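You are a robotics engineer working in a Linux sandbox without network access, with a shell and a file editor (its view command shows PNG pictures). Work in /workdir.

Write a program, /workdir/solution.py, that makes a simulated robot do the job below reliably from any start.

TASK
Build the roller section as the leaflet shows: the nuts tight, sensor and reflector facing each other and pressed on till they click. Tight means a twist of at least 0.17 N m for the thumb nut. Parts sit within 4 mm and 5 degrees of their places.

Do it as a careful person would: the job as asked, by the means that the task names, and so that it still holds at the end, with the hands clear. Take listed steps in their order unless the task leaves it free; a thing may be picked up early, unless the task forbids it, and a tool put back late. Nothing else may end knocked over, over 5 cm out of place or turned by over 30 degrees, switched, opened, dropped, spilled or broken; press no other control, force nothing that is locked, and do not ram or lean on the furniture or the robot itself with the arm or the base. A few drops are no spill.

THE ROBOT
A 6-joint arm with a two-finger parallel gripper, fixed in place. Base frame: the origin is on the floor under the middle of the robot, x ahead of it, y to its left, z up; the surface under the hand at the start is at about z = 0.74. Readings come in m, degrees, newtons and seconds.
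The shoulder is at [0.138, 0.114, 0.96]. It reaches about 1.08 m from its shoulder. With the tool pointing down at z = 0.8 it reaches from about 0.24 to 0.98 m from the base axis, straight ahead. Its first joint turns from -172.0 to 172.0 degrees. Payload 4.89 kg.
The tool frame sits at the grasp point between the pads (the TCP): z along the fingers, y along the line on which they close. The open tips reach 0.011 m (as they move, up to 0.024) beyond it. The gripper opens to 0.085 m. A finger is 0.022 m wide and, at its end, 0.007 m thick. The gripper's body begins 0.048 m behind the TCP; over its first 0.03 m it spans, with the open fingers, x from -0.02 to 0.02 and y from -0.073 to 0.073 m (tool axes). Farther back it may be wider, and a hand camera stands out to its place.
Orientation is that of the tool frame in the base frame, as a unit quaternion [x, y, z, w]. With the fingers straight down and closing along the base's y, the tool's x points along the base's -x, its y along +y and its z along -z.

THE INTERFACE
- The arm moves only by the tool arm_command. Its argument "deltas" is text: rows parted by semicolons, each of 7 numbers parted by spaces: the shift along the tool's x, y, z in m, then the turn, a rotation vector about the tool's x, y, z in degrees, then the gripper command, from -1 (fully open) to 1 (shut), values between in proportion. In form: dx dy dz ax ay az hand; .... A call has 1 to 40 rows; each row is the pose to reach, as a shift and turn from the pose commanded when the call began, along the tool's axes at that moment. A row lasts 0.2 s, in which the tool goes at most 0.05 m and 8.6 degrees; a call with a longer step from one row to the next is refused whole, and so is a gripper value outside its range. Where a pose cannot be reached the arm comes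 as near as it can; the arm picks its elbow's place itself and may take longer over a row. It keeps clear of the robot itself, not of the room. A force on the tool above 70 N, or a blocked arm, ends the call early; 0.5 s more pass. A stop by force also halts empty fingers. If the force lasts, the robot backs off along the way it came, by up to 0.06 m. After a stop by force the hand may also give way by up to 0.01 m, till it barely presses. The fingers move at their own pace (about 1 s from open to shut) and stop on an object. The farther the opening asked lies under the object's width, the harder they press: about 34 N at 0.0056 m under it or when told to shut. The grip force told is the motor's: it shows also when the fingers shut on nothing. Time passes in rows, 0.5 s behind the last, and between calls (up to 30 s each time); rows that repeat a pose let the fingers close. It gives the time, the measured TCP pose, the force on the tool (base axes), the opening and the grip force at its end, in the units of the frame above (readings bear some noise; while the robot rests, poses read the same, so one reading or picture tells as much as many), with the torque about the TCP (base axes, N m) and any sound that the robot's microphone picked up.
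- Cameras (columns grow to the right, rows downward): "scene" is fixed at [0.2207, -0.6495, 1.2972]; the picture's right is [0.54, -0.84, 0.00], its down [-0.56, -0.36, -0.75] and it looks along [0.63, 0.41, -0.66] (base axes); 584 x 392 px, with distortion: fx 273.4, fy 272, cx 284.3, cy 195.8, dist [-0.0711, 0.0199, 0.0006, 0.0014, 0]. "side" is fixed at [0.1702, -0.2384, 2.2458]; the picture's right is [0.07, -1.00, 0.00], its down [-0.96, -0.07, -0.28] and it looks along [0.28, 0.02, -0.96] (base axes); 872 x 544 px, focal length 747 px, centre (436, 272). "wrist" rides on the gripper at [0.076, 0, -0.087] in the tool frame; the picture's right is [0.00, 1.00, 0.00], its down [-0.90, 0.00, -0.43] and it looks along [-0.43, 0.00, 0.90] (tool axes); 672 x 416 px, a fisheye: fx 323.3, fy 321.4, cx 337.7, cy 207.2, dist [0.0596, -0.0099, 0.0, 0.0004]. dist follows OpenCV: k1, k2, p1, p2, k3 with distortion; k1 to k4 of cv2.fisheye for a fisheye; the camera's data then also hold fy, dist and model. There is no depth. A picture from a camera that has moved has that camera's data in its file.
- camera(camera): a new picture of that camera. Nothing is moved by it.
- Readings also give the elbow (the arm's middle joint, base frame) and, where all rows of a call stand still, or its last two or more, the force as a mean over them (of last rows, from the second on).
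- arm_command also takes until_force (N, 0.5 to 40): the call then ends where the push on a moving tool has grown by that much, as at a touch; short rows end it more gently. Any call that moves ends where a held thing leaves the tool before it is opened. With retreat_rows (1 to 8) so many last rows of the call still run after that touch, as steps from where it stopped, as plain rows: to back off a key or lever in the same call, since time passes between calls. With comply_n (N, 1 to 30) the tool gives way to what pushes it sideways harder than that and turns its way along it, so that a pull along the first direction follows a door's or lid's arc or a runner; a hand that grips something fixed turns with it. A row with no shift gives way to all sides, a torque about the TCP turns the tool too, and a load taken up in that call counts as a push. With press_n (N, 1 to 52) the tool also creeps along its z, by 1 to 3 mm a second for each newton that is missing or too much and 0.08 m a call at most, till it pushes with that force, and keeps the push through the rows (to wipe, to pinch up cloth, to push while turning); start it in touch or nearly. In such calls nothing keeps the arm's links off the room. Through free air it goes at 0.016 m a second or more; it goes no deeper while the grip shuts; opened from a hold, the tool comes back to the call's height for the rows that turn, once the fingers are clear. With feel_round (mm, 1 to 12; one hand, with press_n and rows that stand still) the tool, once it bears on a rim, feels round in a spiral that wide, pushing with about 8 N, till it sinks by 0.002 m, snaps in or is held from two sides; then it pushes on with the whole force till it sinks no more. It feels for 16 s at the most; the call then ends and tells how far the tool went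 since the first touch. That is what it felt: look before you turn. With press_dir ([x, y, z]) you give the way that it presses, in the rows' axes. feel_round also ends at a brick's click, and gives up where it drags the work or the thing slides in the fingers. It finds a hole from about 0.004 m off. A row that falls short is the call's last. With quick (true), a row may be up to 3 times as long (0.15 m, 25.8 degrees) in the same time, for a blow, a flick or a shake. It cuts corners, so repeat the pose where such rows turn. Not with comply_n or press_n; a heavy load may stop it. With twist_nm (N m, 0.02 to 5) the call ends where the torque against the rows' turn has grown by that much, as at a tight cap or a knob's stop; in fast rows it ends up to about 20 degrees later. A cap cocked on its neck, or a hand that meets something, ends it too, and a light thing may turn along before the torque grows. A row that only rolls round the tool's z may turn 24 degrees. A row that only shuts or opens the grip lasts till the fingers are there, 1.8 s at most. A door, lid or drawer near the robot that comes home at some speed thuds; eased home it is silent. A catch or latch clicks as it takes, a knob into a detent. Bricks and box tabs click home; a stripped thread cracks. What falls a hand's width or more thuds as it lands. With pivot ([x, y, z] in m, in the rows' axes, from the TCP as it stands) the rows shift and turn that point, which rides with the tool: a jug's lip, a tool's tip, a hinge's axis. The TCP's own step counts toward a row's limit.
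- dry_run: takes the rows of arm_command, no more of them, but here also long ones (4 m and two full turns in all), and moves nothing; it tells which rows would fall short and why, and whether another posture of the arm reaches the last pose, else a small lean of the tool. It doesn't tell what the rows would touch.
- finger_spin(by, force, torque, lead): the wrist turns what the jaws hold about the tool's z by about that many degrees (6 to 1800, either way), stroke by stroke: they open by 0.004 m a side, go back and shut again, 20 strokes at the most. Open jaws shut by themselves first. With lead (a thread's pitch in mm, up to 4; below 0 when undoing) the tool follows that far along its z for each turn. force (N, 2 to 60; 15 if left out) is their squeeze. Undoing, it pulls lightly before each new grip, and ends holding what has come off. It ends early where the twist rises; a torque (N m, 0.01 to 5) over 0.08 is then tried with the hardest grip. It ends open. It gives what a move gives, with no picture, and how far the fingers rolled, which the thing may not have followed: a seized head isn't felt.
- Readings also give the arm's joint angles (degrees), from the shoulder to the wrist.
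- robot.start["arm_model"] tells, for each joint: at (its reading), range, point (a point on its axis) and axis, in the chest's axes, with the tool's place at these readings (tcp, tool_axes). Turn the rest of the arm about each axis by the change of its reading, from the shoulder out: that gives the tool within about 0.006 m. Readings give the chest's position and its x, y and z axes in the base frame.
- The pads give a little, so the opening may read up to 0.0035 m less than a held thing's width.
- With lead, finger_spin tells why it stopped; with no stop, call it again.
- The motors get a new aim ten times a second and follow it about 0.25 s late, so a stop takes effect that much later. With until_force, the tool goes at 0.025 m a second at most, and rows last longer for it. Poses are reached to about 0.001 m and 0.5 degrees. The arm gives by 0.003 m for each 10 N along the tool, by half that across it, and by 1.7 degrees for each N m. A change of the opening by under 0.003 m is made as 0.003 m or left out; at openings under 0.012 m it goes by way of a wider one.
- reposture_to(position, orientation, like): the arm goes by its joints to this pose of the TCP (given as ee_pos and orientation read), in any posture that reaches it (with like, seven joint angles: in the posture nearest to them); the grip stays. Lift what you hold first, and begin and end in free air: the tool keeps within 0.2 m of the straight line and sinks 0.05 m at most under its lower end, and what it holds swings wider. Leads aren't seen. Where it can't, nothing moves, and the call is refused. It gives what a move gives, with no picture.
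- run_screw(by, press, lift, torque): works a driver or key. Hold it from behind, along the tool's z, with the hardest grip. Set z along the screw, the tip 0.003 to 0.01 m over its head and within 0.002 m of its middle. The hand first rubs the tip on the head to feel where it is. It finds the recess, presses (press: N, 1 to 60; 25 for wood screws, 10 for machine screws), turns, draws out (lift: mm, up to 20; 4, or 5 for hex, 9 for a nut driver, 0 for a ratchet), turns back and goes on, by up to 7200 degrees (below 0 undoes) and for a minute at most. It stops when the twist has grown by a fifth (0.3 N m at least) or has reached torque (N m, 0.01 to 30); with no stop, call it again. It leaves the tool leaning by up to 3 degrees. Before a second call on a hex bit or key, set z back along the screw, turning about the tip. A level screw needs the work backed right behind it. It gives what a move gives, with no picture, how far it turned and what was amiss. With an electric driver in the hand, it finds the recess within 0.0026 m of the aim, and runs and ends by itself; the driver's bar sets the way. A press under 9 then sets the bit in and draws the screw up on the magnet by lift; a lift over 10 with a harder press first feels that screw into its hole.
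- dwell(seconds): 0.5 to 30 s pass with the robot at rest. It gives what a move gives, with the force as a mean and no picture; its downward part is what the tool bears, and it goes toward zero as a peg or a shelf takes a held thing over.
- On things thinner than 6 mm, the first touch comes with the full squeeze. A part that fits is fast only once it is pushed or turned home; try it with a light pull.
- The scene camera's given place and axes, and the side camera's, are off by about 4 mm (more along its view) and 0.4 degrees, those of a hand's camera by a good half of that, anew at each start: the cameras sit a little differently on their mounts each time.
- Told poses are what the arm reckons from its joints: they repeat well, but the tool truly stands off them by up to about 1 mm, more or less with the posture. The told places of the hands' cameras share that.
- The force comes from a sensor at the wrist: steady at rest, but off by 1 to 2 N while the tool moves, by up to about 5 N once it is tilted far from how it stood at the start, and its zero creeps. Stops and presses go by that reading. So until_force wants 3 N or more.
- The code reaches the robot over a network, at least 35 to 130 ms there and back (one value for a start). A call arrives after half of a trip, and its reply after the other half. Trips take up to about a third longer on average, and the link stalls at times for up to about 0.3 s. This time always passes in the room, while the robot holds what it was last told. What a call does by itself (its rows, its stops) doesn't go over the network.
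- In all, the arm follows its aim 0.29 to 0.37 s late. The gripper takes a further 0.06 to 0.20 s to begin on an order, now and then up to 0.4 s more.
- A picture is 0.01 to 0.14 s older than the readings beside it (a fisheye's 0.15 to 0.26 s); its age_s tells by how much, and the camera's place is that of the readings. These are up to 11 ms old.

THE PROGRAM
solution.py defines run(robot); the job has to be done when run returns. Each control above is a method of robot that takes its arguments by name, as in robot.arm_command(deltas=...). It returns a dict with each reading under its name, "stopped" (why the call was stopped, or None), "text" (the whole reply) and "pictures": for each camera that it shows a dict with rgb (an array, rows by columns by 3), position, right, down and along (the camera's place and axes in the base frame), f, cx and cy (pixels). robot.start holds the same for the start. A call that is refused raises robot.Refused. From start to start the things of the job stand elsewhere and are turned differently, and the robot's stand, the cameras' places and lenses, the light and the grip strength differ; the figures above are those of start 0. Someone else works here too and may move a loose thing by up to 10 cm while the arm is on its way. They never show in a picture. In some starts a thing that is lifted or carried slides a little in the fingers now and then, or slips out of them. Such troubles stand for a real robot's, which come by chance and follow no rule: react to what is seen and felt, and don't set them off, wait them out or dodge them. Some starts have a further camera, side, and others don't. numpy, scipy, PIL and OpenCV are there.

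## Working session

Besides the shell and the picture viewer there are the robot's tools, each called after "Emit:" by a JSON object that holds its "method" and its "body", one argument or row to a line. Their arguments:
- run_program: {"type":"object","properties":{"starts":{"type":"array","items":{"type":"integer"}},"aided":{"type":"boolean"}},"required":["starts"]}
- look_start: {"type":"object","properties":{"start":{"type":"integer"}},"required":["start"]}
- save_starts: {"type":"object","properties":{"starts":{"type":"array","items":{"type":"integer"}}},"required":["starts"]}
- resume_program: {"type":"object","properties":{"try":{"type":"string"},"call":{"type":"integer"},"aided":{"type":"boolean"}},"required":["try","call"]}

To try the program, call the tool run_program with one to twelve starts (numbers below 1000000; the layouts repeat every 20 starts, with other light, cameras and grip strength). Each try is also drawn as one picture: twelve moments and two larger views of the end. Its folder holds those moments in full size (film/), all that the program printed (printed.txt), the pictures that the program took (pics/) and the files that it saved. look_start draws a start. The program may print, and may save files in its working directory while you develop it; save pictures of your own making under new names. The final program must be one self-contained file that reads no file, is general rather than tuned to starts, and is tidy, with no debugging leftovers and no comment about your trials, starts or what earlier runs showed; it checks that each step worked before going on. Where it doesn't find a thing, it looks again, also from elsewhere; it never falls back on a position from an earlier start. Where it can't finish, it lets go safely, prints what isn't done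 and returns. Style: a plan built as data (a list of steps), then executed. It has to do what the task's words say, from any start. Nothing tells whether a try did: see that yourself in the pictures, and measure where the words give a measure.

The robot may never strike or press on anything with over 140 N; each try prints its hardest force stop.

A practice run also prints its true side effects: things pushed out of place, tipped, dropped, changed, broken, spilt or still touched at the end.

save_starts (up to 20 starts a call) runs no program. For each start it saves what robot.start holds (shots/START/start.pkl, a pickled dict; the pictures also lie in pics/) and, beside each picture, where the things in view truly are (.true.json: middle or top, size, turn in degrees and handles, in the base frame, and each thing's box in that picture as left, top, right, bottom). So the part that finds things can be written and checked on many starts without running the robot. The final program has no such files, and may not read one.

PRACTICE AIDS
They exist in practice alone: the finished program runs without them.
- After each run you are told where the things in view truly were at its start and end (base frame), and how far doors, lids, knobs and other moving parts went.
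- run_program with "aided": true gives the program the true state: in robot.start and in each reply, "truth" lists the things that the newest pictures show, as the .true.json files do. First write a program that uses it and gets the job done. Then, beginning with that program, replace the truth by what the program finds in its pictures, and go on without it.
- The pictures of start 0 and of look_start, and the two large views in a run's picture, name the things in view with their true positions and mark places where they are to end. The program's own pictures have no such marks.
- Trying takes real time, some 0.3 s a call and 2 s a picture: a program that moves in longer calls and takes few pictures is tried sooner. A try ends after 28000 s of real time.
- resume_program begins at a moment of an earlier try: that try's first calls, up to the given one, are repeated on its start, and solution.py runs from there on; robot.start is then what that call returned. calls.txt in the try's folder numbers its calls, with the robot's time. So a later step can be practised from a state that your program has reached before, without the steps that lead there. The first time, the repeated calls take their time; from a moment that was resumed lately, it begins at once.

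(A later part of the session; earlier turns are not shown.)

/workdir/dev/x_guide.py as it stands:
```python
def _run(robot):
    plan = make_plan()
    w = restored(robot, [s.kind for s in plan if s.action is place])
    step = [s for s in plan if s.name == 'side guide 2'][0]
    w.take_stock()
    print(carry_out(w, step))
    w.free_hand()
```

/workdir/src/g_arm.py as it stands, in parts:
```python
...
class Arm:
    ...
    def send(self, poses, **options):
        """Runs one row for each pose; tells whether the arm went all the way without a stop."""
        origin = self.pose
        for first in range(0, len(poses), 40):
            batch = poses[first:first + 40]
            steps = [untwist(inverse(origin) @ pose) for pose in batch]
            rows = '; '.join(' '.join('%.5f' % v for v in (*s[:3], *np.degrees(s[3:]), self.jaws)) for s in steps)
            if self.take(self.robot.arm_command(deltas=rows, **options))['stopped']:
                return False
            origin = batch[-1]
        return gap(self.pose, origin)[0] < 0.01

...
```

Emit:
{"method": "run_program", "body": {
  "starts": [68]
}}

```text
start 68: the program ran to its end; ended at 1472 s after 444 calls; force stops 0; side effects: none; picture: runs/035_start68/film.png
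truly, at the start (base frame, m): roller frame middle [0.56, -0.102, 0.77], turned 10.0 degrees; steel roller middle [0.53, 0.314, 0.764], turned -90.0 degrees; steel roller middle [0.53, 0.164, 0.764], turned -90.0 degrees; steel roller middle [0.53, 0.116, 0.764], turned -90.0 degrees; brake roller middle [0.53, 0.264, 0.764], turned -90.0 degrees; steel roller middle [0.53, 0.214, 0.764], turned -90.0 degrees; side guide middle [0.547, -0.306, 0.755], turned 1.0 degrees; side guide middle [0.523, -0.623, 0.755], turned -179.0 degrees; thumb nut middle [0.405, -0.366, 0.748], turned -90.0 degrees; thumb nut middle [0.474, -0.453, 0.748], turned -171.0 degrees; thumb nut middle [0.697, -0.375, 0.748], turned 43.0 degrees; thumb nut middle [0.504, -0.351, 0.748], turned 58.0 degrees; beam sensor middle [0.569, -0.433, 0.754], turned -39.0 degrees; reflector middle [0.686, -0.537, 0.751], turned 116.0 degrees; leaflet middle [0.906, -0.081, 0.873], turned -92.0 degrees
truly, at the end (base frame, m): roller frame middle [0.56, -0.102, 0.77], turned 10.0 degrees; steel roller middle [0.659, -0.084, 0.779], turned -170.0 degrees; steel roller middle [0.511, -0.111, 0.779], turned -170.0 degrees; steel roller middle [0.462, -0.12, 0.779], turned -170.0 degrees; brake roller middle [0.61, -0.093, 0.779], turned -170.0 degrees; steel roller middle [0.56, -0.102, 0.779], turned -169.0 degrees; side guide middle [0.543, -0.01, 0.802], turned 11.0 degrees; side guide middle [0.576, -0.194, 0.802], turned -170.0 degrees; thumb nut middle [0.415, -0.034, 0.801], turned -71.0 degrees; thumb nut middle [0.671, 0.013, 0.801], turned -158.0 degrees; thumb nut middle [0.705, -0.17, 0.801], turned 33.0 degrees; thumb nut middle [0.449, -0.216, 0.801], turned 54.0 degrees; beam sensor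 middle [0.538, 0.02, 0.797], turned 10.0 degrees; reflector middle [0.582, -0.224, 0.798], turned 10.0 degrees; leaflet middle [0.906, -0.081, 0.873], turned -92.0 degrees
sensor: the part slipped out of the fingers
The roller section is built.
```

```bash
cd /workdir; grep -n "STEP side guide 2" -A2 runs/035_start68/trace.txt | cut -c1-120; N=$(grep "STEP side guide 2" runs/035_start68/trace.txt | head -1 | awk '{print $1}'); dev/mkres 035_start68 $((N+2)) dev/x_guide.py; sed -n '118,142p' runs/034_start68/calls.txt | tr '\n' ';' | sed 's/arm_command/a/g'
```

```text
86:129 STEP side guide 2
87-131 judged side guide [0.5763 0.4531 -0.0256] 0.997 0.899 0.832
88-131 grip side guide 0.00541 0 0.005 [0.4795 -0.6154 0.7733]
118 265.1 s a;119 265.2 s camera;120 266.7 s a;121 268.0 s a;122 269.3 s a;123 270.6 s a;124 271.8 s a;125 274.9 s a;126 276.2 s a;127 278.2 s a;128 278.3 s camera;129 283.8 s a;130 283.9 s camera;131 287.9 s a;132 289.2 s a;133 290.5 s a;134 294.8 s a;135 294.9 s camera;136 296.4 s a;137 299.1 s a;138 301.3 s a;139 303.0 s a;140 305.1 s a;141 310.6 s a;142 310.8 s camera;
```

Emit:
{"method": "resume_program", "body": {
  "try": "034_start68",
  "call": 158
}}

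```text
start 68: the program ran to its end; ended at 527 s after 60 calls; force stops 0; side effects: none; picture: runs/036_start68/film.png
truly, at the start (base frame, m): roller frame middle [0.56, -0.102, 0.77], turned 10.0 degrees; steel roller middle [0.53, 0.314, 0.764], turned -90.0 degrees; steel roller middle [0.53, 0.164, 0.764], turned -90.0 degrees; steel roller middle [0.53, 0.116, 0.764], turned -90.0 degrees; brake roller middle [0.53, 0.264, 0.764], turned -90.0 degrees; steel roller middle [0.53, 0.214, 0.764], turned -90.0 degrees; side guide middle [0.547, -0.306, 0.755], turned 1.0 degrees; side guide middle [0.523, -0.623, 0.755], turned -179.0 degrees; thumb nut middle [0.405, -0.366, 0.748], turned -90.0 degrees; thumb nut middle [0.474, -0.453, 0.748], turned -171.0 degrees; thumb nut middle [0.697, -0.375, 0.748], turned 43.0 degrees; thumb nut middle [0.504, -0.351, 0.748], turned 58.0 degrees; beam sensor middle [0.569, -0.433, 0.754], turned -39.0 degrees; reflector middle [0.686, -0.537, 0.751], turned 116.0 degrees; leaflet middle [0.906, -0.081, 0.873], turned -92.0 degrees
truly, at the end (base frame, m): roller frame middle [0.56, -0.102, 0.77], turned 10.0 degrees; steel roller middle [0.658, -0.084, 0.779], turned -170.0 degrees; steel roller middle [0.511, -0.112, 0.779], turned -169.0 degrees; steel roller middle [0.461, -0.12, 0.779], turned -170.0 degrees; brake roller middle [0.609, -0.093, 0.779], turned -169.0 degrees; steel roller middle [0.56, -0.103, 0.779], turned -169.0 degrees; side guide middle [0.543, -0.011, 0.802], turned 11.0 degrees; side guide middle [0.578, -0.194, 0.802], turned -169.0 degrees; thumb nut middle [0.405, -0.366, 0.748], turned -90.0 degrees; thumb nut middle [0.474, -0.453, 0.748], turned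 -171.0 degrees; thumb nut middle [0.697, -0.375, 0.748], turned 43.0 degrees; thumb nut middle [0.504, -0.351, 0.748], turned 58.0 degrees; beam sensor middle [0.569, -0.432, 0.754], turned -39.0 degrees; reflector middle [0.686, -0.537, 0.751], turned 116.0 degrees; leaflet middle [0.906, -0.081, 0.873], turned -92.0 degrees
True
```

```bash
cd /workdir; cut -c1-170 runs/036_start68/trace.txt | sed -n 1,24p; dev/mkfinal; cp solution.py dev/final_b.py
```

```text
149 frame again 0.707
149 kept ((side guide 0 0.0101 0.00495))
149 leads side guide (([0.5315 -0.4955 0.7415] -0.5 1 0.62 0.61) ([0.531 -0.4951 0.7436] -0.5 1 0.59 0.58) ([0.5318 -0.4878 0.7549] 1 0.85 0.45 0.35) ([0.5477 -0.0228 0.8
155 sightings side guide (([0.5311 -0.495 0.7445] -0.6 1 0.72 0.63) ([0.5312 -0.4949 0.744] -0.5 1 0.62 0.61))
155 STEP side guide 2
157 judged side guide [0.3939 -0.0803 -0.246] 0.999 0.72 0.357
159    >  {'until_force': 5} t 450.6 [0.5317, -0.4877, 0.7925] F (0.3 0.1 0.6) T (-0.01 0.05 0.02) o 0 ()
160    >  {'until_force': 4} t 452.7 [0.5319, -0.4878, 0.7831] F (0.6 -0.3 1) T (0.07 0.1 0.04) o 0 (stopped in row 7 (touch))
160 ridge [0.01 0.56 -9.79]
161    >  {'press_n': 5} t 461.4 [0.5027, -0.5141, 0.783] F (1.5 1.5 4.4) T (0.01 0.07 0.02) o 0 ()
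162    >  {'press_n': 5} t 464.0 [0.4947, -0.5208, 0.7831] F (2.2 0.3 4.3) T (0.04 0.09 0.03) o 0 ()
162 dragged [-37.19 -32.44 -9.79]
166 judged side guide [0.0987 0.1709 -0.2273] 0.999 0.757 0.436
168    >  {'until_force': 5} t 477.9 [0.4948, -0.5132, 0.7928] F (1 -0.3 0.4) T (0.03 0.13 0.04) o 0 ()
169    >  {'until_force': 4} t 479.8 [0.4951, -0.5131, 0.783] F (0 -0.7 0.5) T (0.09 0.01 0.03) o 0 (stopped in row 7 (touch))
169 ridge [0.54 0.06 -9.91]
170    >  {'press_n': 5} t 486.3 [0.4965, -0.4849, 0.7717] F (0.6 -0.4 0.4) T (0.05 0.07 0.04) o 0 ()
170 dragged [1.94 28.26 -21.21]
174 judged side guide [0.3611 -0.2936 -0.0169] 0.999 0.852 0.844
174 grip side guide 0.013 0 0.005 [0.4507 -0.4985 0.7738]
177    >  {'until_force': 8} t 503.9 [0.4505, -0.4978, 0.774] F (0.2 -0.1 0.7) T (0.02 0.02 0.03) o 0.0199 ()
178 between side guide [-0.0318 0.307 -0.0163] 0.015 0.999 0.753 0.765
179 shut 0.0051
180    >  {'until_force': 9} t 508.3 [0.4505, -0.4983, 0.8134] F (0.7 -0.4 -0.7) T (0.05 0.1 0.01) o 0.0047 ()
used once: ['run']
unused in rests {'arm', 'part'}
unused in catches {'height'}
unused in clicks {'part', 'height'}
1758 lines
```

Emit:
{"method": "run_program", "body": {
  "starts": [72,73,74,75,76,77,78,79,80,81,82,83]
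}}

```text
start 72: the program ran to its end; ended at 1701 s after 535 calls; force stops 0; side effects: none; picture: runs/037_start72/film.png
truly, at the start (base frame, m): roller frame middle [0.64, -0.143, 0.77], turned -93.0 degrees; steel roller middle [0.63, 0.264, 0.764], turned -90.0 degrees; steel roller middle [0.63, 0.114, 0.764], turned -90.0 degrees; steel roller middle [0.63, 0.066, 0.764], turned -90.0 degrees; brake roller middle [0.63, 0.214, 0.764], turned -90.0 degrees; steel roller middle [0.63, 0.164, 0.764], turned -90.0 degrees; side guide middle [0.706, -0.369, 0.755], turned 179.0 degrees; side guide middle [0.604, -0.589, 0.755], turned -70.0 degrees; thumb nut middle [0.878, -0.598, 0.748], turned 174.0 degrees; thumb nut middle [0.752, -0.573, 0.748], turned 5.0 degrees; thumb nut middle [0.566, -0.412, 0.748], turned 152.0 degrees; thumb nut middle [0.484, -0.496, 0.748], turned 168.0 degrees; beam sensor middle [0.483, -0.361, 0.754], turned -88.0 degrees; reflector middle [0.789, -0.461, 0.751], turned -78.0 degrees
truly, at the end (base frame, m): roller frame middle [0.64, -0.142, 0.77], turned -92.0 degrees; steel roller middle [0.635, -0.242, 0.779], turned -93.0 degrees; steel roller middle [0.643, -0.092, 0.779], turned -93.0 degrees; steel roller middle [0.645, -0.042, 0.779], turned -92.0 degrees; brake roller middle [0.638, -0.192, 0.779], turned -92.0 degrees; steel roller middle [0.64, -0.142, 0.779], turned -93.0 degrees; side guide middle [0.733, -0.145, 0.802], turned -93.0 degrees; side guide middle [0.547, -0.138, 0.802], turned 88.0 degrees; thumb nut middle [0.727, -0.276, 0.801], turned 174.0 degrees; thumb nut middle [0.738, -0.016, 0.801], turned -32.0 degrees; thumb nut middle [0.552, -0.008, 0.801],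 turned 157.0 degrees; thumb nut middle [0.541, -0.268, 0.801], turned 174.0 degrees; beam sensor middle [0.763, -0.147, 0.797], turned -92.0 degrees; reflector middle [0.516, -0.136, 0.798], turned -92.0 degrees
side guide 1: the side guide has been moved
The roller section is built.

start 73: the program ran to its end; ended at 1556 s after 464 calls; force stops 0; side effects: none; picture: runs/037_start73/film.png
truly, at the start (base frame, m): roller frame middle [0.676, -0.093, 0.77], turned -80.0 degrees; steel roller middle [0.68, 0.314, 0.764], turned -90.0 degrees; steel roller middle [0.68, 0.164, 0.764], turned -90.0 degrees; steel roller middle [0.68, 0.116, 0.764], turned -90.0 degrees; brake roller middle [0.68, 0.264, 0.764], turned -90.0 degrees; steel roller middle [0.68, 0.214, 0.764], turned -90.0 degrees; side guide middle [0.643, -0.305, 0.755], turned -6.0 degrees; side guide middle [0.717, -0.392, 0.755], turned -3.0 degrees; thumb nut middle [0.657, -0.458, 0.748], turned -170.0 degrees; thumb nut middle [0.897, -0.508, 0.748], turned 30.0 degrees; thumb nut middle [0.846, -0.598, 0.748], turned 151.0 degrees; thumb nut middle [0.638, -0.552, 0.748], turned -117.0 degrees; beam sensor middle [0.573, -0.594, 0.754], turned -12.0 degrees; reflector middle [0.776, -0.494, 0.751], turned 15.0 degrees
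truly, at the end (base frame, m): roller frame middle [0.676, -0.092, 0.77], turned -80.0 degrees; steel roller middle [0.693, -0.19, 0.779], turned -81.0 degrees; steel roller middle [0.667, -0.042, 0.779], turned -80.0 degrees; steel roller middle [0.659, 0.007, 0.779], turned -80.0 degrees; brake roller middle [0.685, -0.141, 0.779], turned -80.0 degrees; steel roller middle [0.676, -0.092, 0.779], turned -80.0 degrees; side guide middle [0.768, -0.076, 0.802], turned -80.0 degrees; side guide middle [0.584, -0.107, 0.802], turned 100.0 degrees; thumb nut middle [0.562, 0.021, 0.801], turned -155.0 degrees; thumb nut middle [0.745, 0.052, 0.801], turned 35.0 degrees; thumb nut middle [0.789, -0.204, 0.801], turned 133.0 degrees; thumb nut middle [0.606, -0.236, 0.801], turned -133.0 degrees; beam sensor middle [0.798, -0.071, 0.797], turned -80.0 degrees; reflector middle [0.553, -0.113, 0.798], turned -81.0 degrees
The roller section is built.

start 74: the program ran to its end; ended at 1935 s after 633 calls; force stops 0; side effects: none; picture: runs/037_start74/film.png
truly, at the start (base frame, m): roller frame middle [0.666, -0.089, 0.77], turned -95.0 degrees; steel roller middle [0.63, 0.314, 0.764], turned -90.0 degrees; steel roller middle [0.63, 0.164, 0.764], turned -90.0 degrees; steel roller middle [0.63, 0.116, 0.764], turned -90.0 degrees; brake roller middle [0.63, 0.264, 0.764], turned -90.0 degrees; steel roller middle [0.63, 0.214, 0.764], turned -90.0 degrees; side guide middle [0.703, -0.279, 0.755], turned -2.0 degrees; side guide middle [0.702, -0.401, 0.755], turned 12.0 degrees; thumb nut middle [0.712, -0.586, 0.748], turned -99.0 degrees; thumb nut middle [0.473, -0.386, 0.748], turned -103.0 degrees; thumb nut middle [0.575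, -0.475, 0.748], turned -171.0 degrees; thumb nut middle [0.587, -0.525, 0.748], turned -173.0 degrees; beam sensor middle [0.674, -0.495, 0.754], turned 106.0 degrees; reflector middle [0.802, -0.572, 0.751], turned -34.0 degrees
truly, at the end (base frame, m): roller frame middle [0.66, -0.088, 0.77], turned -93.0 degrees; steel roller middle [0.655, -0.188, 0.779], turned -93.0 degrees; steel roller middle [0.663, -0.038, 0.779], turned -93.0 degrees; steel roller middle [0.666, 0.012, 0.779], turned -93.0 degrees; brake roller middle [0.658, -0.138, 0.779], turned -93.0 degrees; steel roller middle [0.661, -0.088, 0.779], turned -93.0 degrees; side guide middle [0.752, -0.093, 0.802], turned -93.0 degrees; side guide middle [0.568, -0.082, 0.802], turned 87.0 degrees; thumb nut middle [0.746, -0.222, 0.801], turned -95.0 degrees; thumb nut middle [0.574, 0.047, 0.801], turned -70.0 degrees; thumb nut middle [0.561, -0.213, 0.801], turned 152.0 degrees; thumb nut middle [0.76, 0.037, 0.801], turned 114.0 degrees; beam sensor middle [0.784, -0.094, 0.797], turned -93.0 degrees; reflector middle [0.536, -0.081, 0.798], turned -93.0 degrees
thumb nut 3: the part slipped out of the fingers
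thumb nut 3: the part slipped out of the fingers
thumb nut 3: the thumb nut does not sit in its place
sensor: the sensor is no longer where it was
The roller section is built.

start 75: the program ran to its end; ended at 1465 s after 441 calls; force stops 0; side effects: none; picture: runs/037_start75/film.png
truly, at the start (base frame, m): roller frame middle [0.627, 0.024, 0.77], turned -92.0 degrees; steel roller middle [0.68, 0.414, 0.764], turned -90.0 degrees; steel roller middle [0.68, 0.264, 0.764], turned -90.0 degrees; steel roller middle [0.68, 0.216, 0.764], turned -90.0 degrees; brake roller middle [0.68, 0.364, 0.764], turned -90.0 degrees; steel roller middle [0.68, 0.314, 0.764], turned -90.0 degrees; side guide middle [0.769, -0.231, 0.755], turned -3.0 degrees; side guide middle [0.561, -0.356, 0.755], turned 92.0 degrees; thumb nut middle [0.707, -0.332, 0.748], turned -66.0 degrees; thumb nut middle [0.617, -0.347, 0.748], turned 64.0 degrees; thumb nut middle [0.742, -0.482, 0.748], turned 51.0 degrees; thumb nut middle [0.68, -0.425, 0.748], turned -58.0 degrees; beam sensor middle [0.82, -0.012, 0.754], turned -65.0 degrees; reflector middle [0.832, -0.133, 0.751], turned -31.0 degrees
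truly, at the end (base frame, m): roller frame middle [0.626, 0.023, 0.77], turned -92.0 degrees; steel roller middle [0.623, -0.077, 0.779], turned -92.0 degrees; steel roller middle [0.628, 0.073, 0.779], turned -92.0 degrees; steel roller middle [0.629, 0.123, 0.779], turned -91.0 degrees; brake roller middle [0.624, -0.027, 0.779], turned -91.0 degrees; steel roller middle [0.626, 0.022, 0.779], turned -92.0 degrees; side guide middle [0.719, 0.019, 0.802], turned -92.0 degrees; side guide middle [0.532, 0.026, 0.802], turned 88.0 degrees; thumb nut middle [0.529, -0.104, 0.801], turned -94.0 degrees; thumb nut middle [0.536, 0.155, 0.801], turned 98.0 degrees; thumb nut middle [0.715, -0.11, 0.801], turned 57.0 degrees; thumb nut middle [0.722, 0.15, 0.801], turned -60.0 degrees; beam sensor middle [0.75, 0.019, 0.797], turned -92.0 degrees; reflector middle [0.502, 0.026, 0.798], turned -92.0 degrees
The roller section is built.

start 76: the program ran to its end; ended at 1416 s after 372 calls; force stops 0; side effects: none; picture: runs/037_start76/film.png
truly, at the start (base frame, m): roller frame middle [0.639, -0.056, 0.77], turned 0.0 degrees; steel roller middle [0.58, 0.364, 0.764], turned -90.0 degrees; steel roller middle [0.58, 0.214, 0.764], turned -90.0 degrees; steel roller middle [0.58, 0.166, 0.764], turned -90.0 degrees; brake roller middle [0.58, 0.314, 0.764], turned -90.0 degrees; steel roller middle [0.58, 0.264, 0.764], turned -90.0 degrees; side guide middle [0.545, -0.245, 0.755], turned -174.0 degrees; side guide middle [0.595, -0.307, 0.755], turned -1.0 degrees; thumb nut middle [0.641, -0.553, 0.748], turned 73.0 degrees; thumb nut middle [0.414, -0.358, 0.748], turned 83.0 degrees; thumb nut middle [0.576, -0.362, 0.748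], turned -70.0 degrees; thumb nut middle [0.618, -0.456, 0.748], turned 7.0 degrees; beam sensor middle [0.471, -0.385, 0.754], turned -177.0 degrees; reflector middle [0.479, -0.521, 0.751], turned -33.0 degrees
truly, at the end (base frame, m): roller frame middle [0.639, -0.056, 0.77], turned 0.0 degrees; steel roller middle [0.739, -0.056, 0.779], turned -180.0 degrees; steel roller middle [0.588, -0.057, 0.779], turned -180.0 degrees; steel roller middle [0.539, -0.056, 0.779], turned -180.0 degrees; brake roller middle [0.689, -0.057, 0.779], turned -180.0 degrees; steel roller middle [0.639, -0.057, 0.779], turned -180.0 degrees; side guide middle [0.638, 0.037, 0.802], turned 0.0 degrees; side guide middle [0.639, -0.149, 0.802], turned 180.0 degrees; thumb nut middle [0.769, 0.037, 0.801], turned 116.0 degrees; thumb nut middle [0.509, 0.037, 0.801], turned 104.0 degrees; thumb nut middle [0.509, -0.149, 0.801], turned -95.0 degrees; thumb nut middle [0.769, -0.149, 0.801], turned 11.0 degrees; beam sensor middle [0.639, 0.068, 0.797], turned 0.0 degrees; reflector middle [0.639, -0.18, 0.798], turned 0.0 degrees; leaflet middle [0.948, -0.137, 0.873], turned -80.0 degrees
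The roller section is built.

start 77: the program ran to its end; ended at 1733 s after 531 calls; force stops 0; side effects: none; picture: runs/037_start77/film.png
truly, at the start (base frame, m): roller frame middle [0.772, -0.044, 0.77], turned -180.0 degrees; steel roller middle [0.73, 0.364, 0.764], turned -90.0 degrees; steel roller middle [0.73, 0.214, 0.764], turned -90.0 degrees; steel roller middle [0.73, 0.166, 0.764], turned -90.0 degrees; brake roller middle [0.73, 0.314, 0.764], turned -90.0 degrees; steel roller middle [0.73, 0.264, 0.764], turned -90.0 degrees; side guide middle [0.76, -0.254, 0.755], turned 0.0 degrees; side guide middle [0.703, -0.299, 0.755], turned 3.0 degrees; thumb nut middle [0.968, -0.439, 0.748], turned -71.0 degrees; thumb nut middle [0.569, -0.038, 0.748], turned 158.0 degrees; thumb nut middle [0.64, -0.484, 0.748], turned 117.0 degrees; thumb nut middle [0.928, -0.382, 0.748], turned -141.0 degrees; beam sensor middle [0.753, -0.399, 0.754], turned 167.0 degrees; reflector middle [0.716, -0.537, 0.751], turned -31.0 degrees
truly, at the end (base frame, m): roller frame middle [0.771, -0.044, 0.77], turned -180.0 degrees; steel roller middle [0.672, -0.044, 0.779], turned 180.0 degrees; steel roller middle [0.822, -0.044, 0.779], turned -180.0 degrees; steel roller middle [0.871, -0.044, 0.779], turned 180.0 degrees; brake roller middle [0.721, -0.044, 0.779], turned 180.0 degrees; steel roller middle [0.772, -0.044, 0.779], turned -180.0 degrees; side guide middle [0.772, -0.137, 0.802], turned 180.0 degrees; side guide middle [0.771, 0.049, 0.802], turned 0.0 degrees; thumb nut middle [0.901, -0.137, 0.801], turned -26.0 degrees; thumb nut middle [0.901, 0.049, 0.801], turned 145.0 degrees; thumb nut middle [0.641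, -0.137, 0.801], turned 122.0 degrees; thumb nut middle [0.641, 0.049, 0.801], turned -125.0 degrees; beam sensor middle [0.771, -0.168, 0.797], turned 180.0 degrees; reflector middle [0.771, 0.08, 0.798], turned 180.0 degrees; leaflet middle [1.109, -0.131, 0.873], turned -104.0 degrees
steel roller 3: the part slipped out of the fingers
thumb nut 3: the part slipped out of the fingers
The roller section is built.

start 78: the program ran to its end; ended at 1635 s after 490 calls; force stops 0; side effects: none; picture: runs/037_start78/film.png
truly, at the start (base frame, m): roller frame middle [0.675, -0.007, 0.77], turned 174.0 degrees; steel roller middle [0.63, 0.414, 0.764], turned -90.0 degrees; steel roller middle [0.63, 0.264, 0.764], turned -90.0 degrees; steel roller middle [0.63, 0.216, 0.764], turned -90.0 degrees; brake roller middle [0.63, 0.364, 0.764], turned -90.0 degrees; steel roller middle [0.63, 0.314, 0.764], turned -90.0 degrees; side guide middle [0.917, -0.426, 0.755], turned -100.0 degrees; side guide middle [0.602, -0.301, 0.755], turned 1.0 degrees; thumb nut middle [0.609, -0.35, 0.748], turned 8.0 degrees; thumb nut middle [0.583, -0.524, 0.748], turned 19.0 degrees; thumb nut middle [0.557, -0.207, 0.748], turned -12.0 degrees; thumb nut middle [0.645, -0.463, 0.748], turned 156.0 degrees; beam sensor middle [0.681, -0.218, 0.754], turned -113.0 degrees; reflector middle [0.775, -0.383, 0.751], turned -80.0 degrees
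truly, at the end (base frame, m): roller frame middle [0.673, -0.006, 0.77], turned 174.0 degrees; steel roller middle [0.574, 0.004, 0.779], turned 174.0 degrees; steel roller middle [0.723, -0.011, 0.779], turned 174.0 degrees; steel roller middle [0.773, -0.017, 0.779], turned 174.0 degrees; brake roller middle [0.623, -0.001, 0.779], turned 174.0 degrees; steel roller middle [0.673, -0.006, 0.779], turned 174.0 degrees; side guide middle [0.683, 0.087, 0.802], turned -6.0 degrees; side guide middle [0.663, -0.098, 0.802], turned 174.0 degrees; thumb nut middle [0.554, 0.1, 0.801], turned 41.0 degrees; thumb nut middle [0.534, -0.085, 0.801], turned 24.0 degrees; thumb nut middle [0.812, 0.073, 0.801], turned -10.0 degrees; thumb nut middle [0.793, -0.112, 0.801], turned 159.0 degrees; beam sensor middle [0.66, -0.129, 0.797], turned 174.0 degrees; reflector middle [0.686, 0.118, 0.798], turned 174.0 degrees; leaflet middle [1.004, 0.11, 0.873], turned -92.0 degrees
reflector: the part slipped out of the fingers
The roller section is built.

start 79: the program ran to its end; ended at 1422 s after 389 calls; force stops 0; side effects: none; picture: runs/037_start79/film.png
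truly, at the start (base frame, m): roller frame middle [0.74, -0.056, 0.77], turned -168.0 degrees; steel roller middle [0.68, 0.364, 0.764], turned -90.0 degrees; steel roller middle [0.68, 0.214, 0.764], turned -90.0 degrees; steel roller middle [0.68, 0.166, 0.764], turned -90.0 degrees; brake roller middle [0.68, 0.314, 0.764], turned -90.0 degrees; steel roller middle [0.68, 0.264, 0.764], turned -90.0 degrees; side guide middle [0.678, -0.26, 0.755], turned -3.0 degrees; side guide middle [0.757, -0.304, 0.755], turned 0.0 degrees; thumb nut middle [0.591, -0.381, 0.748], turned -72.0 degrees; thumb nut middle [0.53, -0.37, 0.748], turned 129.0 degrees; thumb nut middle [0.663, -0.405, 0.748], turned 44.0 degrees; thumb nut middle [0.9, -0.412, 0.748], turned 2.0 degrees; beam sensor middle [0.702, -0.498, 0.754], turned -90.0 degrees; reflector middle [0.897, -0.492, 0.751], turned 56.0 degrees
truly, at the end (base frame, m): roller frame middle [0.739, -0.056, 0.77], turned -169.0 degrees; steel roller middle [0.641, -0.076, 0.779], turned -169.0 degrees; steel roller middle [0.789, -0.047, 0.779], turned -169.0 degrees; steel roller middle [0.838, -0.037, 0.779], turned -169.0 degrees; brake roller middle [0.69, -0.066, 0.779], turned -168.0 degrees; steel roller middle [0.739, -0.056, 0.779], turned -168.0 degrees; side guide middle [0.757, -0.147, 0.802], turned -169.0 degrees; side guide middle [0.72, 0.035, 0.802], turned 11.0 degrees; thumb nut middle [0.63, -0.173, 0.801], turned -84.0 degrees; thumb nut middle [0.594, 0.01, 0.801], turned 149.0 degrees; thumb nut middle [0.885, -0.122, 0.801], turned 63.0 degrees; thumb nut middle [0.849, 0.061, 0.801], turned 19.0 degrees; beam sensor middle [0.764, -0.177, 0.797], turned -169.0 degrees; reflector middle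 [0.715, 0.066, 0.798], turned -169.0 degrees; leaflet middle [1.053, -0.171, 0.873], turned -93.0 degrees
The roller section is built.

start 80: the program ran to its end; ended at 1551 s after 461 calls; force stops 0; side effects: none; picture: runs/037_start80/film.png
truly, at the start (base frame, m): roller frame middle [0.565, -0.156, 0.77], turned -92.0 degrees; steel roller middle [0.58, 0.264, 0.764], turned -90.0 degrees; steel roller middle [0.58, 0.114, 0.764], turned -90.0 degrees; steel roller middle [0.58, 0.066, 0.764], turned -90.0 degrees; brake roller middle [0.58, 0.214, 0.764], turned -90.0 degrees; steel roller middle [0.58, 0.164, 0.764], turned -90.0 degrees; side guide middle [0.577, -0.389, 0.755], turned 174.0 degrees; side guide middle [0.707, -0.493, 0.755], turned 171.0 degrees; thumb nut middle [0.567, -0.562, 0.748], turned -151.0 degrees; thumb nut middle [0.502, -0.625, 0.748], turned 27.0 degrees; thumb nut middle [0.776, -0.244, 0.748], turned -84.0 degrees; thumb nut middle [0.675, -0.616, 0.748], turned 6.0 degrees; beam sensor middle [0.833, -0.613, 0.754], turned 148.0 degrees; reflector middle [0.467, -0.505, 0.751], turned -134.0 degrees
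truly, at the end (base frame, m): roller frame middle [0.563, -0.156, 0.77], turned -92.0 degrees; steel roller middle [0.56, -0.256, 0.779], turned -92.0 degrees; steel roller middle [0.566, -0.106, 0.779], turned -92.0 degrees; steel roller middle [0.567, -0.055, 0.779], turned -92.0 degrees; brake roller middle [0.561, -0.206, 0.779], turned -92.0 degrees; steel roller middle [0.564, -0.156, 0.779], turned -92.0 degrees; side guide middle [0.656, -0.158, 0.802], turned -92.0 degrees; side guide middle [0.47, -0.152, 0.802], turned 88.0 degrees; thumb nut middle [0.466, -0.283, 0.801], turned 142.0 degrees; thumb nut middle [0.652, -0.289, 0.801], turned 26.0 degrees; thumb nut middle [0.474, -0.023, 0.801], turned -110.0 degrees; thumb nut middle [0.66, -0.029, 0.801], turned 9.0 degrees; beam sensor middle [0.687, -0.16, 0.797], turned -92.0 degrees; reflector middle [0.439, -0.152, 0.798], turned -92.0 degrees
steel roller 3: the part slipped out of the fingers
The roller section is built.

start 81: the program ran to its end; ended at 1662 s after 507 calls; force stops 0; side effects: none; picture: runs/037_start81/film.png
truly, at the start (base frame, m): roller frame middle [0.708, -0.023, 0.77], turned -90.0 degrees; steel roller middle [0.68, 0.414, 0.764], turned -90.0 degrees; steel roller middle [0.68, 0.264, 0.764], turned -90.0 degrees; steel roller middle [0.68, 0.216, 0.764], turned -90.0 degrees; brake roller middle [0.68, 0.364, 0.764], turned -90.0 degrees; steel roller middle [0.68, 0.314, 0.764], turned -90.0 degrees; side guide middle [0.68, -0.212, 0.755], turned 4.0 degrees; side guide middle [0.681, -0.263, 0.755], turned -1.0 degrees; thumb nut middle [0.904, -0.325, 0.748], turned 2.0 degrees; thumb nut middle [0.672, -0.316, 0.748],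 turned -10.0 degrees; thumb nut middle [0.568, -0.392, 0.748], turned 138.0 degrees; thumb nut middle [0.79, -0.338, 0.748], turned 2.0 degrees; beam sensor middle [0.855, -0.458, 0.754], turned -15.0 degrees; reflector middle [0.632, -0.495, 0.751], turned 145.0 degrees
truly, at the end (base frame, m): roller frame middle [0.707, -0.022, 0.77], turned -90.0 degrees; steel roller middle [0.708, -0.122, 0.779], turned -90.0 degrees; steel roller middle [0.708, 0.028, 0.779], turned -90.0 degrees; steel roller middle [0.708, 0.078, 0.779], turned -90.0 degrees; brake roller middle [0.707, -0.072, 0.779], turned -90.0 degrees; steel roller middle [0.708, -0.022, 0.779], turned -90.0 degrees; side guide middle [0.8, -0.023, 0.802], turned -90.0 degrees; side guide middle [0.613, -0.021, 0.802], turned 90.0 degrees; thumb nut middle [0.8, 0.108, 0.801], turned 9.0 degrees; thumb nut middle [0.614, 0.108, 0.801], turned -5.0 degrees; thumb nut middle [0.613, -0.152, 0.801], turned 103.0 degrees; thumb nut middle [0.799, -0.152, 0.801], turned -63.0 degrees; beam sensor middle [0.831, -0.023, 0.797], turned -90.0 degrees; reflector middle [0.583, -0.022, 0.798], turned -90.0 degrees
side guide 1: a finger met something beside the side guide
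sensor: the part slipped out of the fingers
The roller section is built.

start 82: the program ran to its end; ended at 1612 s after 455 calls; force stops 0; side effects: none; picture: runs/037_start82/film.png
truly, at the start (base frame, m): roller frame middle [0.712, -0.041, 0.77], turned -180.0 degrees; steel roller middle [0.68, 0.364, 0.764], turned -90.0 degrees; steel roller middle [0.68, 0.214, 0.764], turned -90.0 degrees; steel roller middle [0.68, 0.166, 0.764], turned -90.0 degrees; brake roller middle [0.68, 0.314, 0.764], turned -90.0 degrees; steel roller middle [0.68, 0.264, 0.764], turned -90.0 degrees; side guide middle [0.734, -0.215, 0.755], turned -2.0 degrees; side guide middle [0.771, -0.287, 0.755], turned 2.0 degrees; thumb nut middle [0.705, -0.522, 0.748], turned 41.0 degrees; thumb nut middle [0.609, -0.33, 0.748], turned 1.0 degrees; thumb nut middle [0.704, -0.402, 0.748], turned 130.0 degrees; thumb nut middle [0.856, -0.564, 0.748], turned -67.0 degrees; beam sensor middle [0.834, -0.436, 0.754], turned 103.0 degrees; reflector middle [0.623, -0.489, 0.751], turned 87.0 degrees
truly, at the end (base frame, m): roller frame middle [0.711, -0.041, 0.77], turned -180.0 degrees; steel roller middle [0.611, -0.041, 0.779], turned -180.0 degrees; steel roller middle [0.761, -0.042, 0.779], turned -180.0 degrees; steel roller middle [0.811, -0.041, 0.779], turned -180.0 degrees; brake roller middle [0.661, -0.041, 0.779], turned 180.0 degrees; steel roller middle [0.711, -0.041, 0.779], turned -180.0 degrees; side guide middle [0.711, -0.134, 0.802], turned -180.0 degrees; side guide middle [0.71, 0.053, 0.802], turned 0.0 degrees; thumb nut middle [0.841, -0.134, 0.801], turned 29.0 degrees; thumb nut middle [0.841, 0.052, 0.801], turned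 5.0 degrees; thumb nut middle [0.581, 0.052, 0.801], turned 143.0 degrees; thumb nut middle [0.581, -0.134, 0.801], turned -64.0 degrees; beam sensor middle [0.711, -0.165, 0.797], turned -180.0 degrees; reflector middle [0.71, 0.083, 0.798], turned -180.0 degrees; leaflet middle [1.048, 0.023, 0.873], turned -83.0 degrees
steel roller 2: the part slipped out of the fingers
The roller section is built.

start 83: the program ran to its end; ended at 1476 s after 416 calls; force stops 0; side effects: none; picture: runs/037_start83/film.png
truly, at the start (base frame, m): roller frame middle [0.697, -0.138, 0.77], turned -80.0 degrees; steel roller middle [0.68, 0.264, 0.764], turned -90.0 degrees; steel roller middle [0.68, 0.114, 0.764], turned -90.0 degrees; steel roller middle [0.68, 0.066, 0.764], turned -90.0 degrees; brake roller middle [0.68, 0.214, 0.764], turned -90.0 degrees; steel roller middle [0.68, 0.164, 0.764], turned -90.0 degrees; side guide middle [0.651, -0.357, 0.755], turned 3.0 degrees; side guide middle [0.694, -0.405, 0.755], turned 1.0 degrees; thumb nut middle [0.875, -0.37, 0.748], turned -79.0 degrees; thumb nut middle [0.66, -0.568, 0.748], turned -157.0 degrees; thumb nut middle [0.717, -0.501, 0.748], turned -47.0 degrees; thumb nut middle [0.604, -0.535, 0.748], turned 154.0 degrees; beam sensor middle [0.925, -0.496, 0.754], turned -57.0 degrees; reflector middle [0.814, -0.613, 0.751], turned -50.0 degrees
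truly, at the end (base frame, m): roller frame middle [0.695, -0.137, 0.77], turned -80.0 degrees; steel roller middle [0.713, -0.236, 0.779], turned -80.0 degrees; steel roller middle [0.688, -0.088, 0.779], turned -80.0 degrees; steel roller middle [0.679, -0.038, 0.779], turned -80.0 degrees; brake roller middle [0.704, -0.186, 0.779], turned -80.0 degrees; steel roller middle [0.696, -0.137, 0.779], turned -80.0 degrees; side guide middle [0.788, -0.122, 0.802], turned -80.0 degrees; side guide middle [0.603, -0.153, 0.802], turned 100.0 degrees; thumb nut middle [0.582, -0.025, 0.801], turned -93.0 degrees; thumb nut middle [0.809, -0.249, 0.801], turned -171.0 degrees; thumb nut middle [0.626, -0.281, 0.801], turned -115.0 degrees; thumb nut middle [0.765, 0.007, 0.801], turned 167.0 degrees; beam sensor middle [0.817, -0.116, 0.797], turned -80.0 degrees; reflector middle [0.573, -0.158, 0.798], turned -81.0 degrees
The roller section is built.
```

```bash
cd /workdir; cmp solution.py dev/final_b.py && echo same; ls runs/037_start74 | head; cat > /tmp/chk.py <<'EOF'
import numpy as np, math
E={
72:((0.64,-0.142,-92),[(0.635,-0.242),(0.643,-0.092),(0.645,-0.042),(0.638,-0.192),(0.64,-0.142)],[(0.733,-0.145),(0.547,-0.138)],[(0.727,-0.276),(0.738,-0.016),(0.552,-0.008),(0.541,-0.268)],(0.763,-0.147),(0.516,-0.136)),
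73:((0.676,-0.092,-80),[(0.693,-0.19),(0.667,-0.042),(0.659,0.007),(0.685,-0.141),(0.676,-0.092)],[(0.768,-0.076),(0.584,-0.107)],[(0.562,0.021),(0.745,0.052),(0.789,-0.204),(0.606,-0.236)],(0.798,-0.071),(0.553,-0.113)),
74:((0.66,-0.088,-93),[(0.655,-0.188),(0.663,-0.038),(0.666,0.012),(0.658,-0.138),(0.661,-0.088)],[(0.752,-0.093),(0.568,-0.082)],[(0.746,-0.222),(0.574,0.047),(0.561,-0.213),(0.76,0.037)],(0.784,-0.094),(0.536,-0.081)),
75:((0.626,0.023,-92),[(0.623,-0.077),(0.628,0.073),(0.629,0.123),(0.624,-0.027),(0.626,0.022)],[(0.719,0.019),(0.532,0.026)],[(0.529,-0.104),(0.536,0.155),(0.715,-0.11),(0.722,0.15)],(0.75,0.019),(0.502,0.026)),
76:((0.639,-0.056,0),[(0.739,-0.056),(0.588,-0.057),(0.539,-0.056),(0.689,-0.057),(0.639,-0.057)],[(0.638,0.037),(0.639,-0.149)],[(0.769,0.037),(0.509,0.037),(0.509,-0.149),(0.769,-0.149)],(0.639,0.068),(0.639,-0.18)),
77:((0.771,-0.044,180),[(0.672,-0.044),(0.822,-0.044),(0.871,-0.044),(0.721,-0.044),(0.772,-0.044)],[(0.772,-0.137),(0.771,0.049)],[(0.901,-0.137),(0.901,0.049),(0.641,-0.137),(0.641,0.049)],(0.771,-0.168),(0.771,0.08)),
78:((0.673,-0.006,174),[(0.574,0.004),(0.723,-0.011),(0.773,-0.017),(0.623,-0.001),(0.673,-0.006)],[(0.683,0.087),(0.663,-0.098)],[(0.554,0.1),(0.534,-0.085),(0.812,0.073),(0.793,-0.112)],(0.66,-0.129),(0.686,0.118)),
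79:((0.739,-0.056,-169),[(0.641,-0.076),(0.789,-0.047),(0.838,-0.037),(0.69,-0.066),(0.739,-0.056)],[(0.757,-0.147),(0.72,0.035)],[(0.63,-0.173),(0.594,0.01),(0.885,-0.122),(0.849,0.061)],(0.764,-0.177),(0.715,0.066)),
80:((0.563,-0.156,-92),[(0.56,-0.256),(0.566,-0.106),(0.567,-0.055),(0.561,-0.206),(0.564,-0.156)],[(0.656,-0.158),(0.47,-0.152)],[(0.466,-0.283),(0.652,-0.289),(0.474,-0.023),(0.66,-0.029)],(0.687,-0.16),(0.439,-0.152)),
81:((0.707,-0.022,-90),[(0.708,-0.122),(0.708,0.028),(0.708,0.078),(0.707,-0.072),(0.708,-0.022)],[(0.8,-0.023),(0.613,-0.021)],[(0.8,0.108),(0.614,0.108),(0.613,-0.152),(0.799,-0.152)],(0.831,-0.023),(0.583,-0.022)),
82:((0.711,-0.041,180),[(0.611,-0.041),(0.761,-0.042),(0.811,-0.041),(0.661,-0.041),(0.711,-0.041)],[(0.711,-0.134),(0.71,0.053)],[(0.841,-0.134),(0.841,0.052),(0.581,0.052),(0.581,-0.134)],(0.711,-0.165),(0.71,0.083)),
83:((0.695,-0.137,-80),[(0.713,-0.236),(0.688,-0.088),(0.679,-0.038),(0.704,-0.186),(0.696,-0.137)],[(0.788,-0.122),(0.603,-0.153)],[(0.582,-0.025),(0.809,-0.249),(0.626,-0.281),(0.765,0.007)],(0.817,-0.116),(0.573,-0.158))}
for k,(f,r,g,n,s,e) in E.items():
    a=math.radians(f[2]); R=np.array([[math.cos(a),-math.sin(a)],[math.sin(a),math.cos(a)]])
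    L=lambda p:(np.array(p)-f[:2])@R*1e3
    d=lambda ps,seats:max(min(np.linalg.norm(L(p)-q) for p in ps) for q in seats)
    print(k,'mm off: brake %.1f steel %.1f guides %.1f nuts %.1f sensor %.1f reflector %.1f'%(d([r[3]],[(50,0)]),d(r,[(x,0) for x in(-100,-50,0,100)]),d(g,[(0,93),(0,-93)]),d(n,[(x,y) for x in(130,-130) for y in(93,-93)]),d([s],[(0,124)]),d([e],[(0,-124)])))
EOF
python3 /tmp/chk.py
```

```text
same
calls.txt
film
film.png
pics
printed.txt
solution.py
72 mm off: brake 0.3 steel 1.5 guides 0.8 nuts 1.7 sensor 1.1 reflector 1.7
73 mm off: brake 0.4 steel 0.8 guides 1.2 nuts 1.2 sensor 0.5 reflector 1.0
74 mm off: brake 0.6 steel 1.0 guides 1.4 nuts 0.7 sensor 0.5 reflector 0.5
75 mm off: brake 0.3 steel 1.0 guides 1.1 nuts 2.0 sensor 0.3 reflector 1.3
76 mm off: brake 1.0 steel 1.4 guides 1.0 nuts 0.0 sensor 0.0 reflector 0.0
77 mm off: brake 0.0 steel 1.0 guides 1.0 nuts 0.0 sensor 0.0 reflector 0.0
78 mm off: brake 0.4 steel 0.8 guides 0.6 nuts 0.6 sensor 0.3 reflector 0.7
79 mm off: brake 0.5 steel 1.1 guides 1.3 nuts 1.3 sensor 1.5 reflector 0.4
80 mm off: brake 0.3 steel 1.3 guides 1.2 nuts 0.6 sensor 0.3 reflector 0.3
81 mm off: brake 0.0 steel 1.0 guides 1.4 nuts 1.0 sensor 1.0 reflector 0.0
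82 mm off: brake 0.0 steel 1.0 guides 1.4 nuts 0.0 sensor 0.0 reflector 1.0
83 mm off: brake 0.4 steel 1.7 guides 1.8 nuts 1.2 sensor 0.5 reflector 0.5
```

View /workdir/runs/037_start74/film.png

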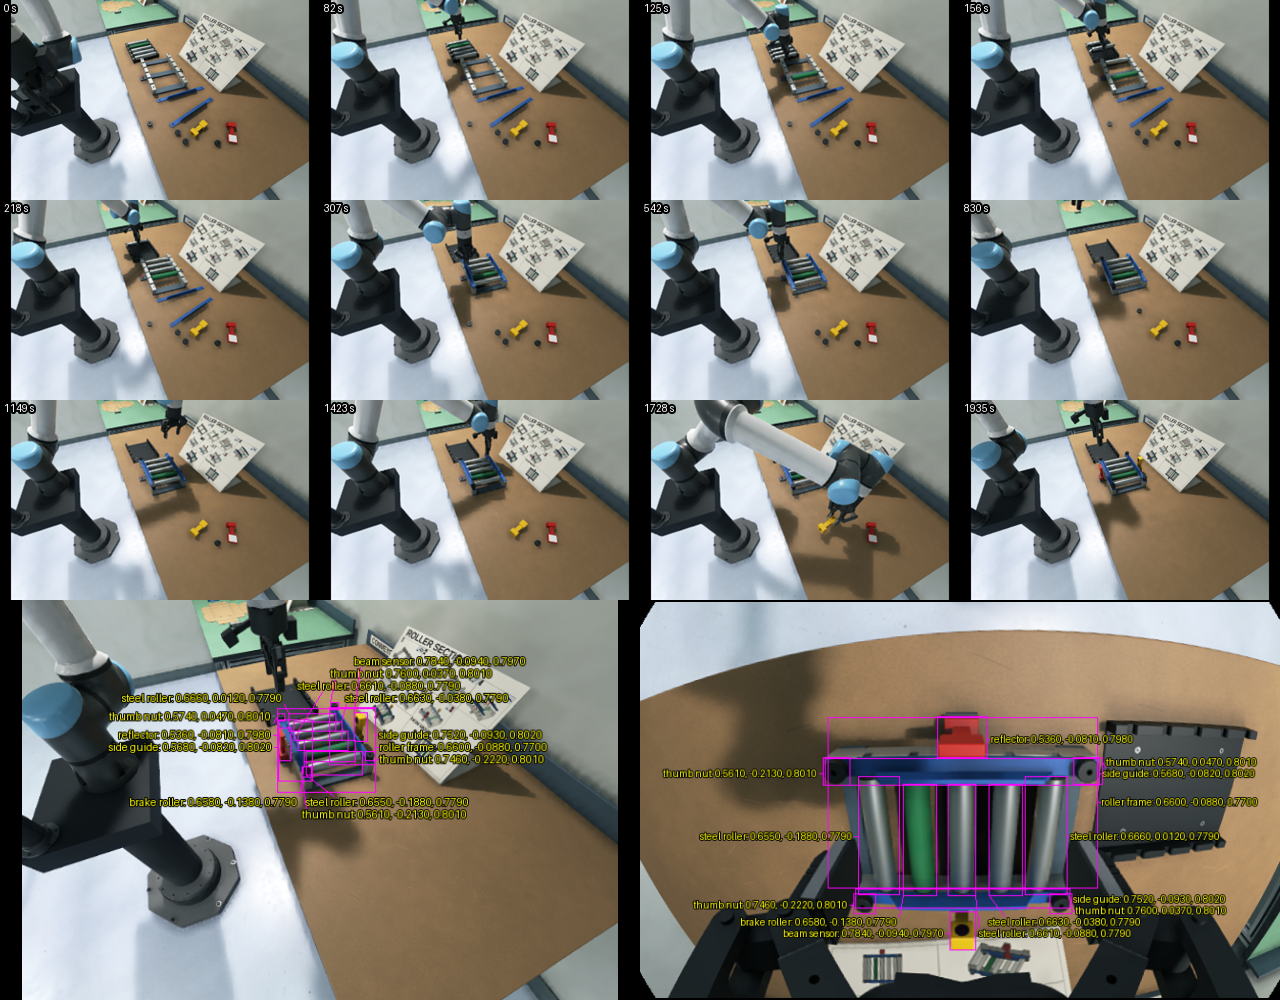

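```bash
cd /workdir; awk '$2>930 && $2<1330' runs/037_start74/calls.txt | tr '\n' ';' | sed 's/ s arm_command/a/g; s/ s camera/C/g; s/ s finger_spin/SPIN/g'; echo; grep -c camera runs/037_start74/calls.txt; ls runs/037_start74/pics | grep -c wrist.png; ls runs/037_start74/pics | grep wrist.png | tr '\n' ' ' | sed 's/_wrist.png//g'
```

```text
301 941.4a;302 941.5C;303 945.8a;304 945.9C;305 950.3a;306 950.4C;307 961.3a;308 961.4C;309 963.2a;310 964.6a;311 965.9a;312 970.2a;313 970.3C;314 971.9a;315 974.6a;316 976.8a;317 976.9C;318 978.8a;319 983.3a;320 984.6a;321 986.8a;322 991.2a;323 991.3C;324 993.2a;325 994.5a;326 995.8a;327 1000.1a;328 1000.2C;329 1001.6a;330 1004.3a;331 1009.1a;332 1009.2C;333 1011.8a;334 1013.1a;335 1014.5a;336 1015.8a;337 1017.1a;338 1018.4a;339 1019.8a;340 1021.1a;341 1023.5a;342 1024.6a;343 1041.9a;344 1043.6a;345 1046.0a;346 1047.1a;347 1048.6a;348 1053.4a;349 1053.5C;350 1055.8a;351 1057.2a;352 1058.5a;353 1059.8a;354 1061.1a;355 1062.5a;356 1063.8a;357 1065.1a;358 1066.4a;359 1067.8a;360 1070.1a;361 1071.2a;362 1088.8a;363 1090.3a;364 1092.6a;365 1094.0a;366 1095.3a;367 1097.4a;368 1097.5C;369 1098.5a;370 1100.6a;371 1102.4a;372 1103.9a;373 1105.8a;374 1105.9C;375 1109.7a;376 1109.8C;377 1113.6a;378 1113.7C;379 1115.5a;380 1116.5a;381 1116.5C;382 1118.3a;383 1119.3a;384 1125.3a;385 1125.3C;386 1129.1a;387 1129.2C;388 1133.0a;389 1133.1C;390 1139.8a;391 1139.9C;392 1144.2a;393 1144.3C;394 1148.8a;395 1148.8C;396 1153.0a;397 1153.1C;398 1156.3a;399 1156.4C;400 1159.5a;401 1159.6C;402 1163.4a;403 1163.5C;404 1166.3a;405 1166.4C;406 1169.5a;407 1169.6C;408 1181.8a;409 1182.0C;410 1186.3a;411 1186.4C;412 1190.8a;413 1190.9C;414 1196.5a;415 1196.6C;416 1198.4a;417 1199.7a;418 1201.1a;419 1202.4a;420 1206.7a;421 1206.8C;422 1208.4a;423 1211.2a;424 1213.3a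;425 1213.4C;426 1215.2a;427 1216.5a;428 1217.8a;429 1219.2a;430 1220.5a;431 1221.8a;432 1223.1a;433 1224.5a;434 1225.8a;435 1227.1a;436 1228.4a;437 1229.8a;438 1231.2a;439 1232.5a;440 1233.8a;441 1235.1a;442 1237.0a;443 1239.3a;444 1240.5a;445 1241.8a;446 1244.0a;447 1244.1C;448 1245.9a;449 1246.0C;450 1247.0a;451 1248.3a;452 1249.7a;453 1251.0a;454 1252.3a;455 1256.7a;456 1256.7C;457 1323.4SPIN;
151
152
000 004 006 009 011 013 016 019 021 024 026 029 034 039 045 048 056 061 069 071 077 082 089 091 096 101 108 110 121 125 131 133 138 143 154 156 161 165 174 176 186 191 203 206 215 224 226 240 244 259 261 266 275 277 281 288 290 292 294 297 299 301 303 305 307 309 311 314 318 325 327 329 331 333 335 337 340 342 344 346 348 350 355 360 366 371 375 393 413 419 421 423 426 430 432 434 436 438 441 443 445 447 449 451 453 455 457 459 461 467 472 494 496 503 511 513 521 525 532 534 538 546 548 552 554 556 558 560 562 564 566 568 570 572 574 576 582 587 593 599 604 614 616 620 624 631 639 643 649 656 660 683 
```

```bash
cd /workdir; python3 - <<'EOF'
import cv2,numpy as np,glob
calls=[int(l.split()[0]) for l in open('runs/037_start74/calls.txt') if 'camera' in l]
files=sorted(glob.glob('runs/037_start74/pics/*_wrist.png'))[1:]
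ims=[]
for c in (308,317,323,332,349,368,374,415,425):
    im=cv2.imread(files[calls.index(c)])[60:360,136:536]; im=(255*(im/255.)**0.7).astype(np.uint8)
    cv2.putText(im,str(c),(5,25),0,.8,(0,255,255),2); ims.append(im)
cv2.imwrite('v/a.png',np.vstack([np.hstack(ims[i:i+3]) for i in (0,3,6)]))
EOF
```

```text
(no output)
```

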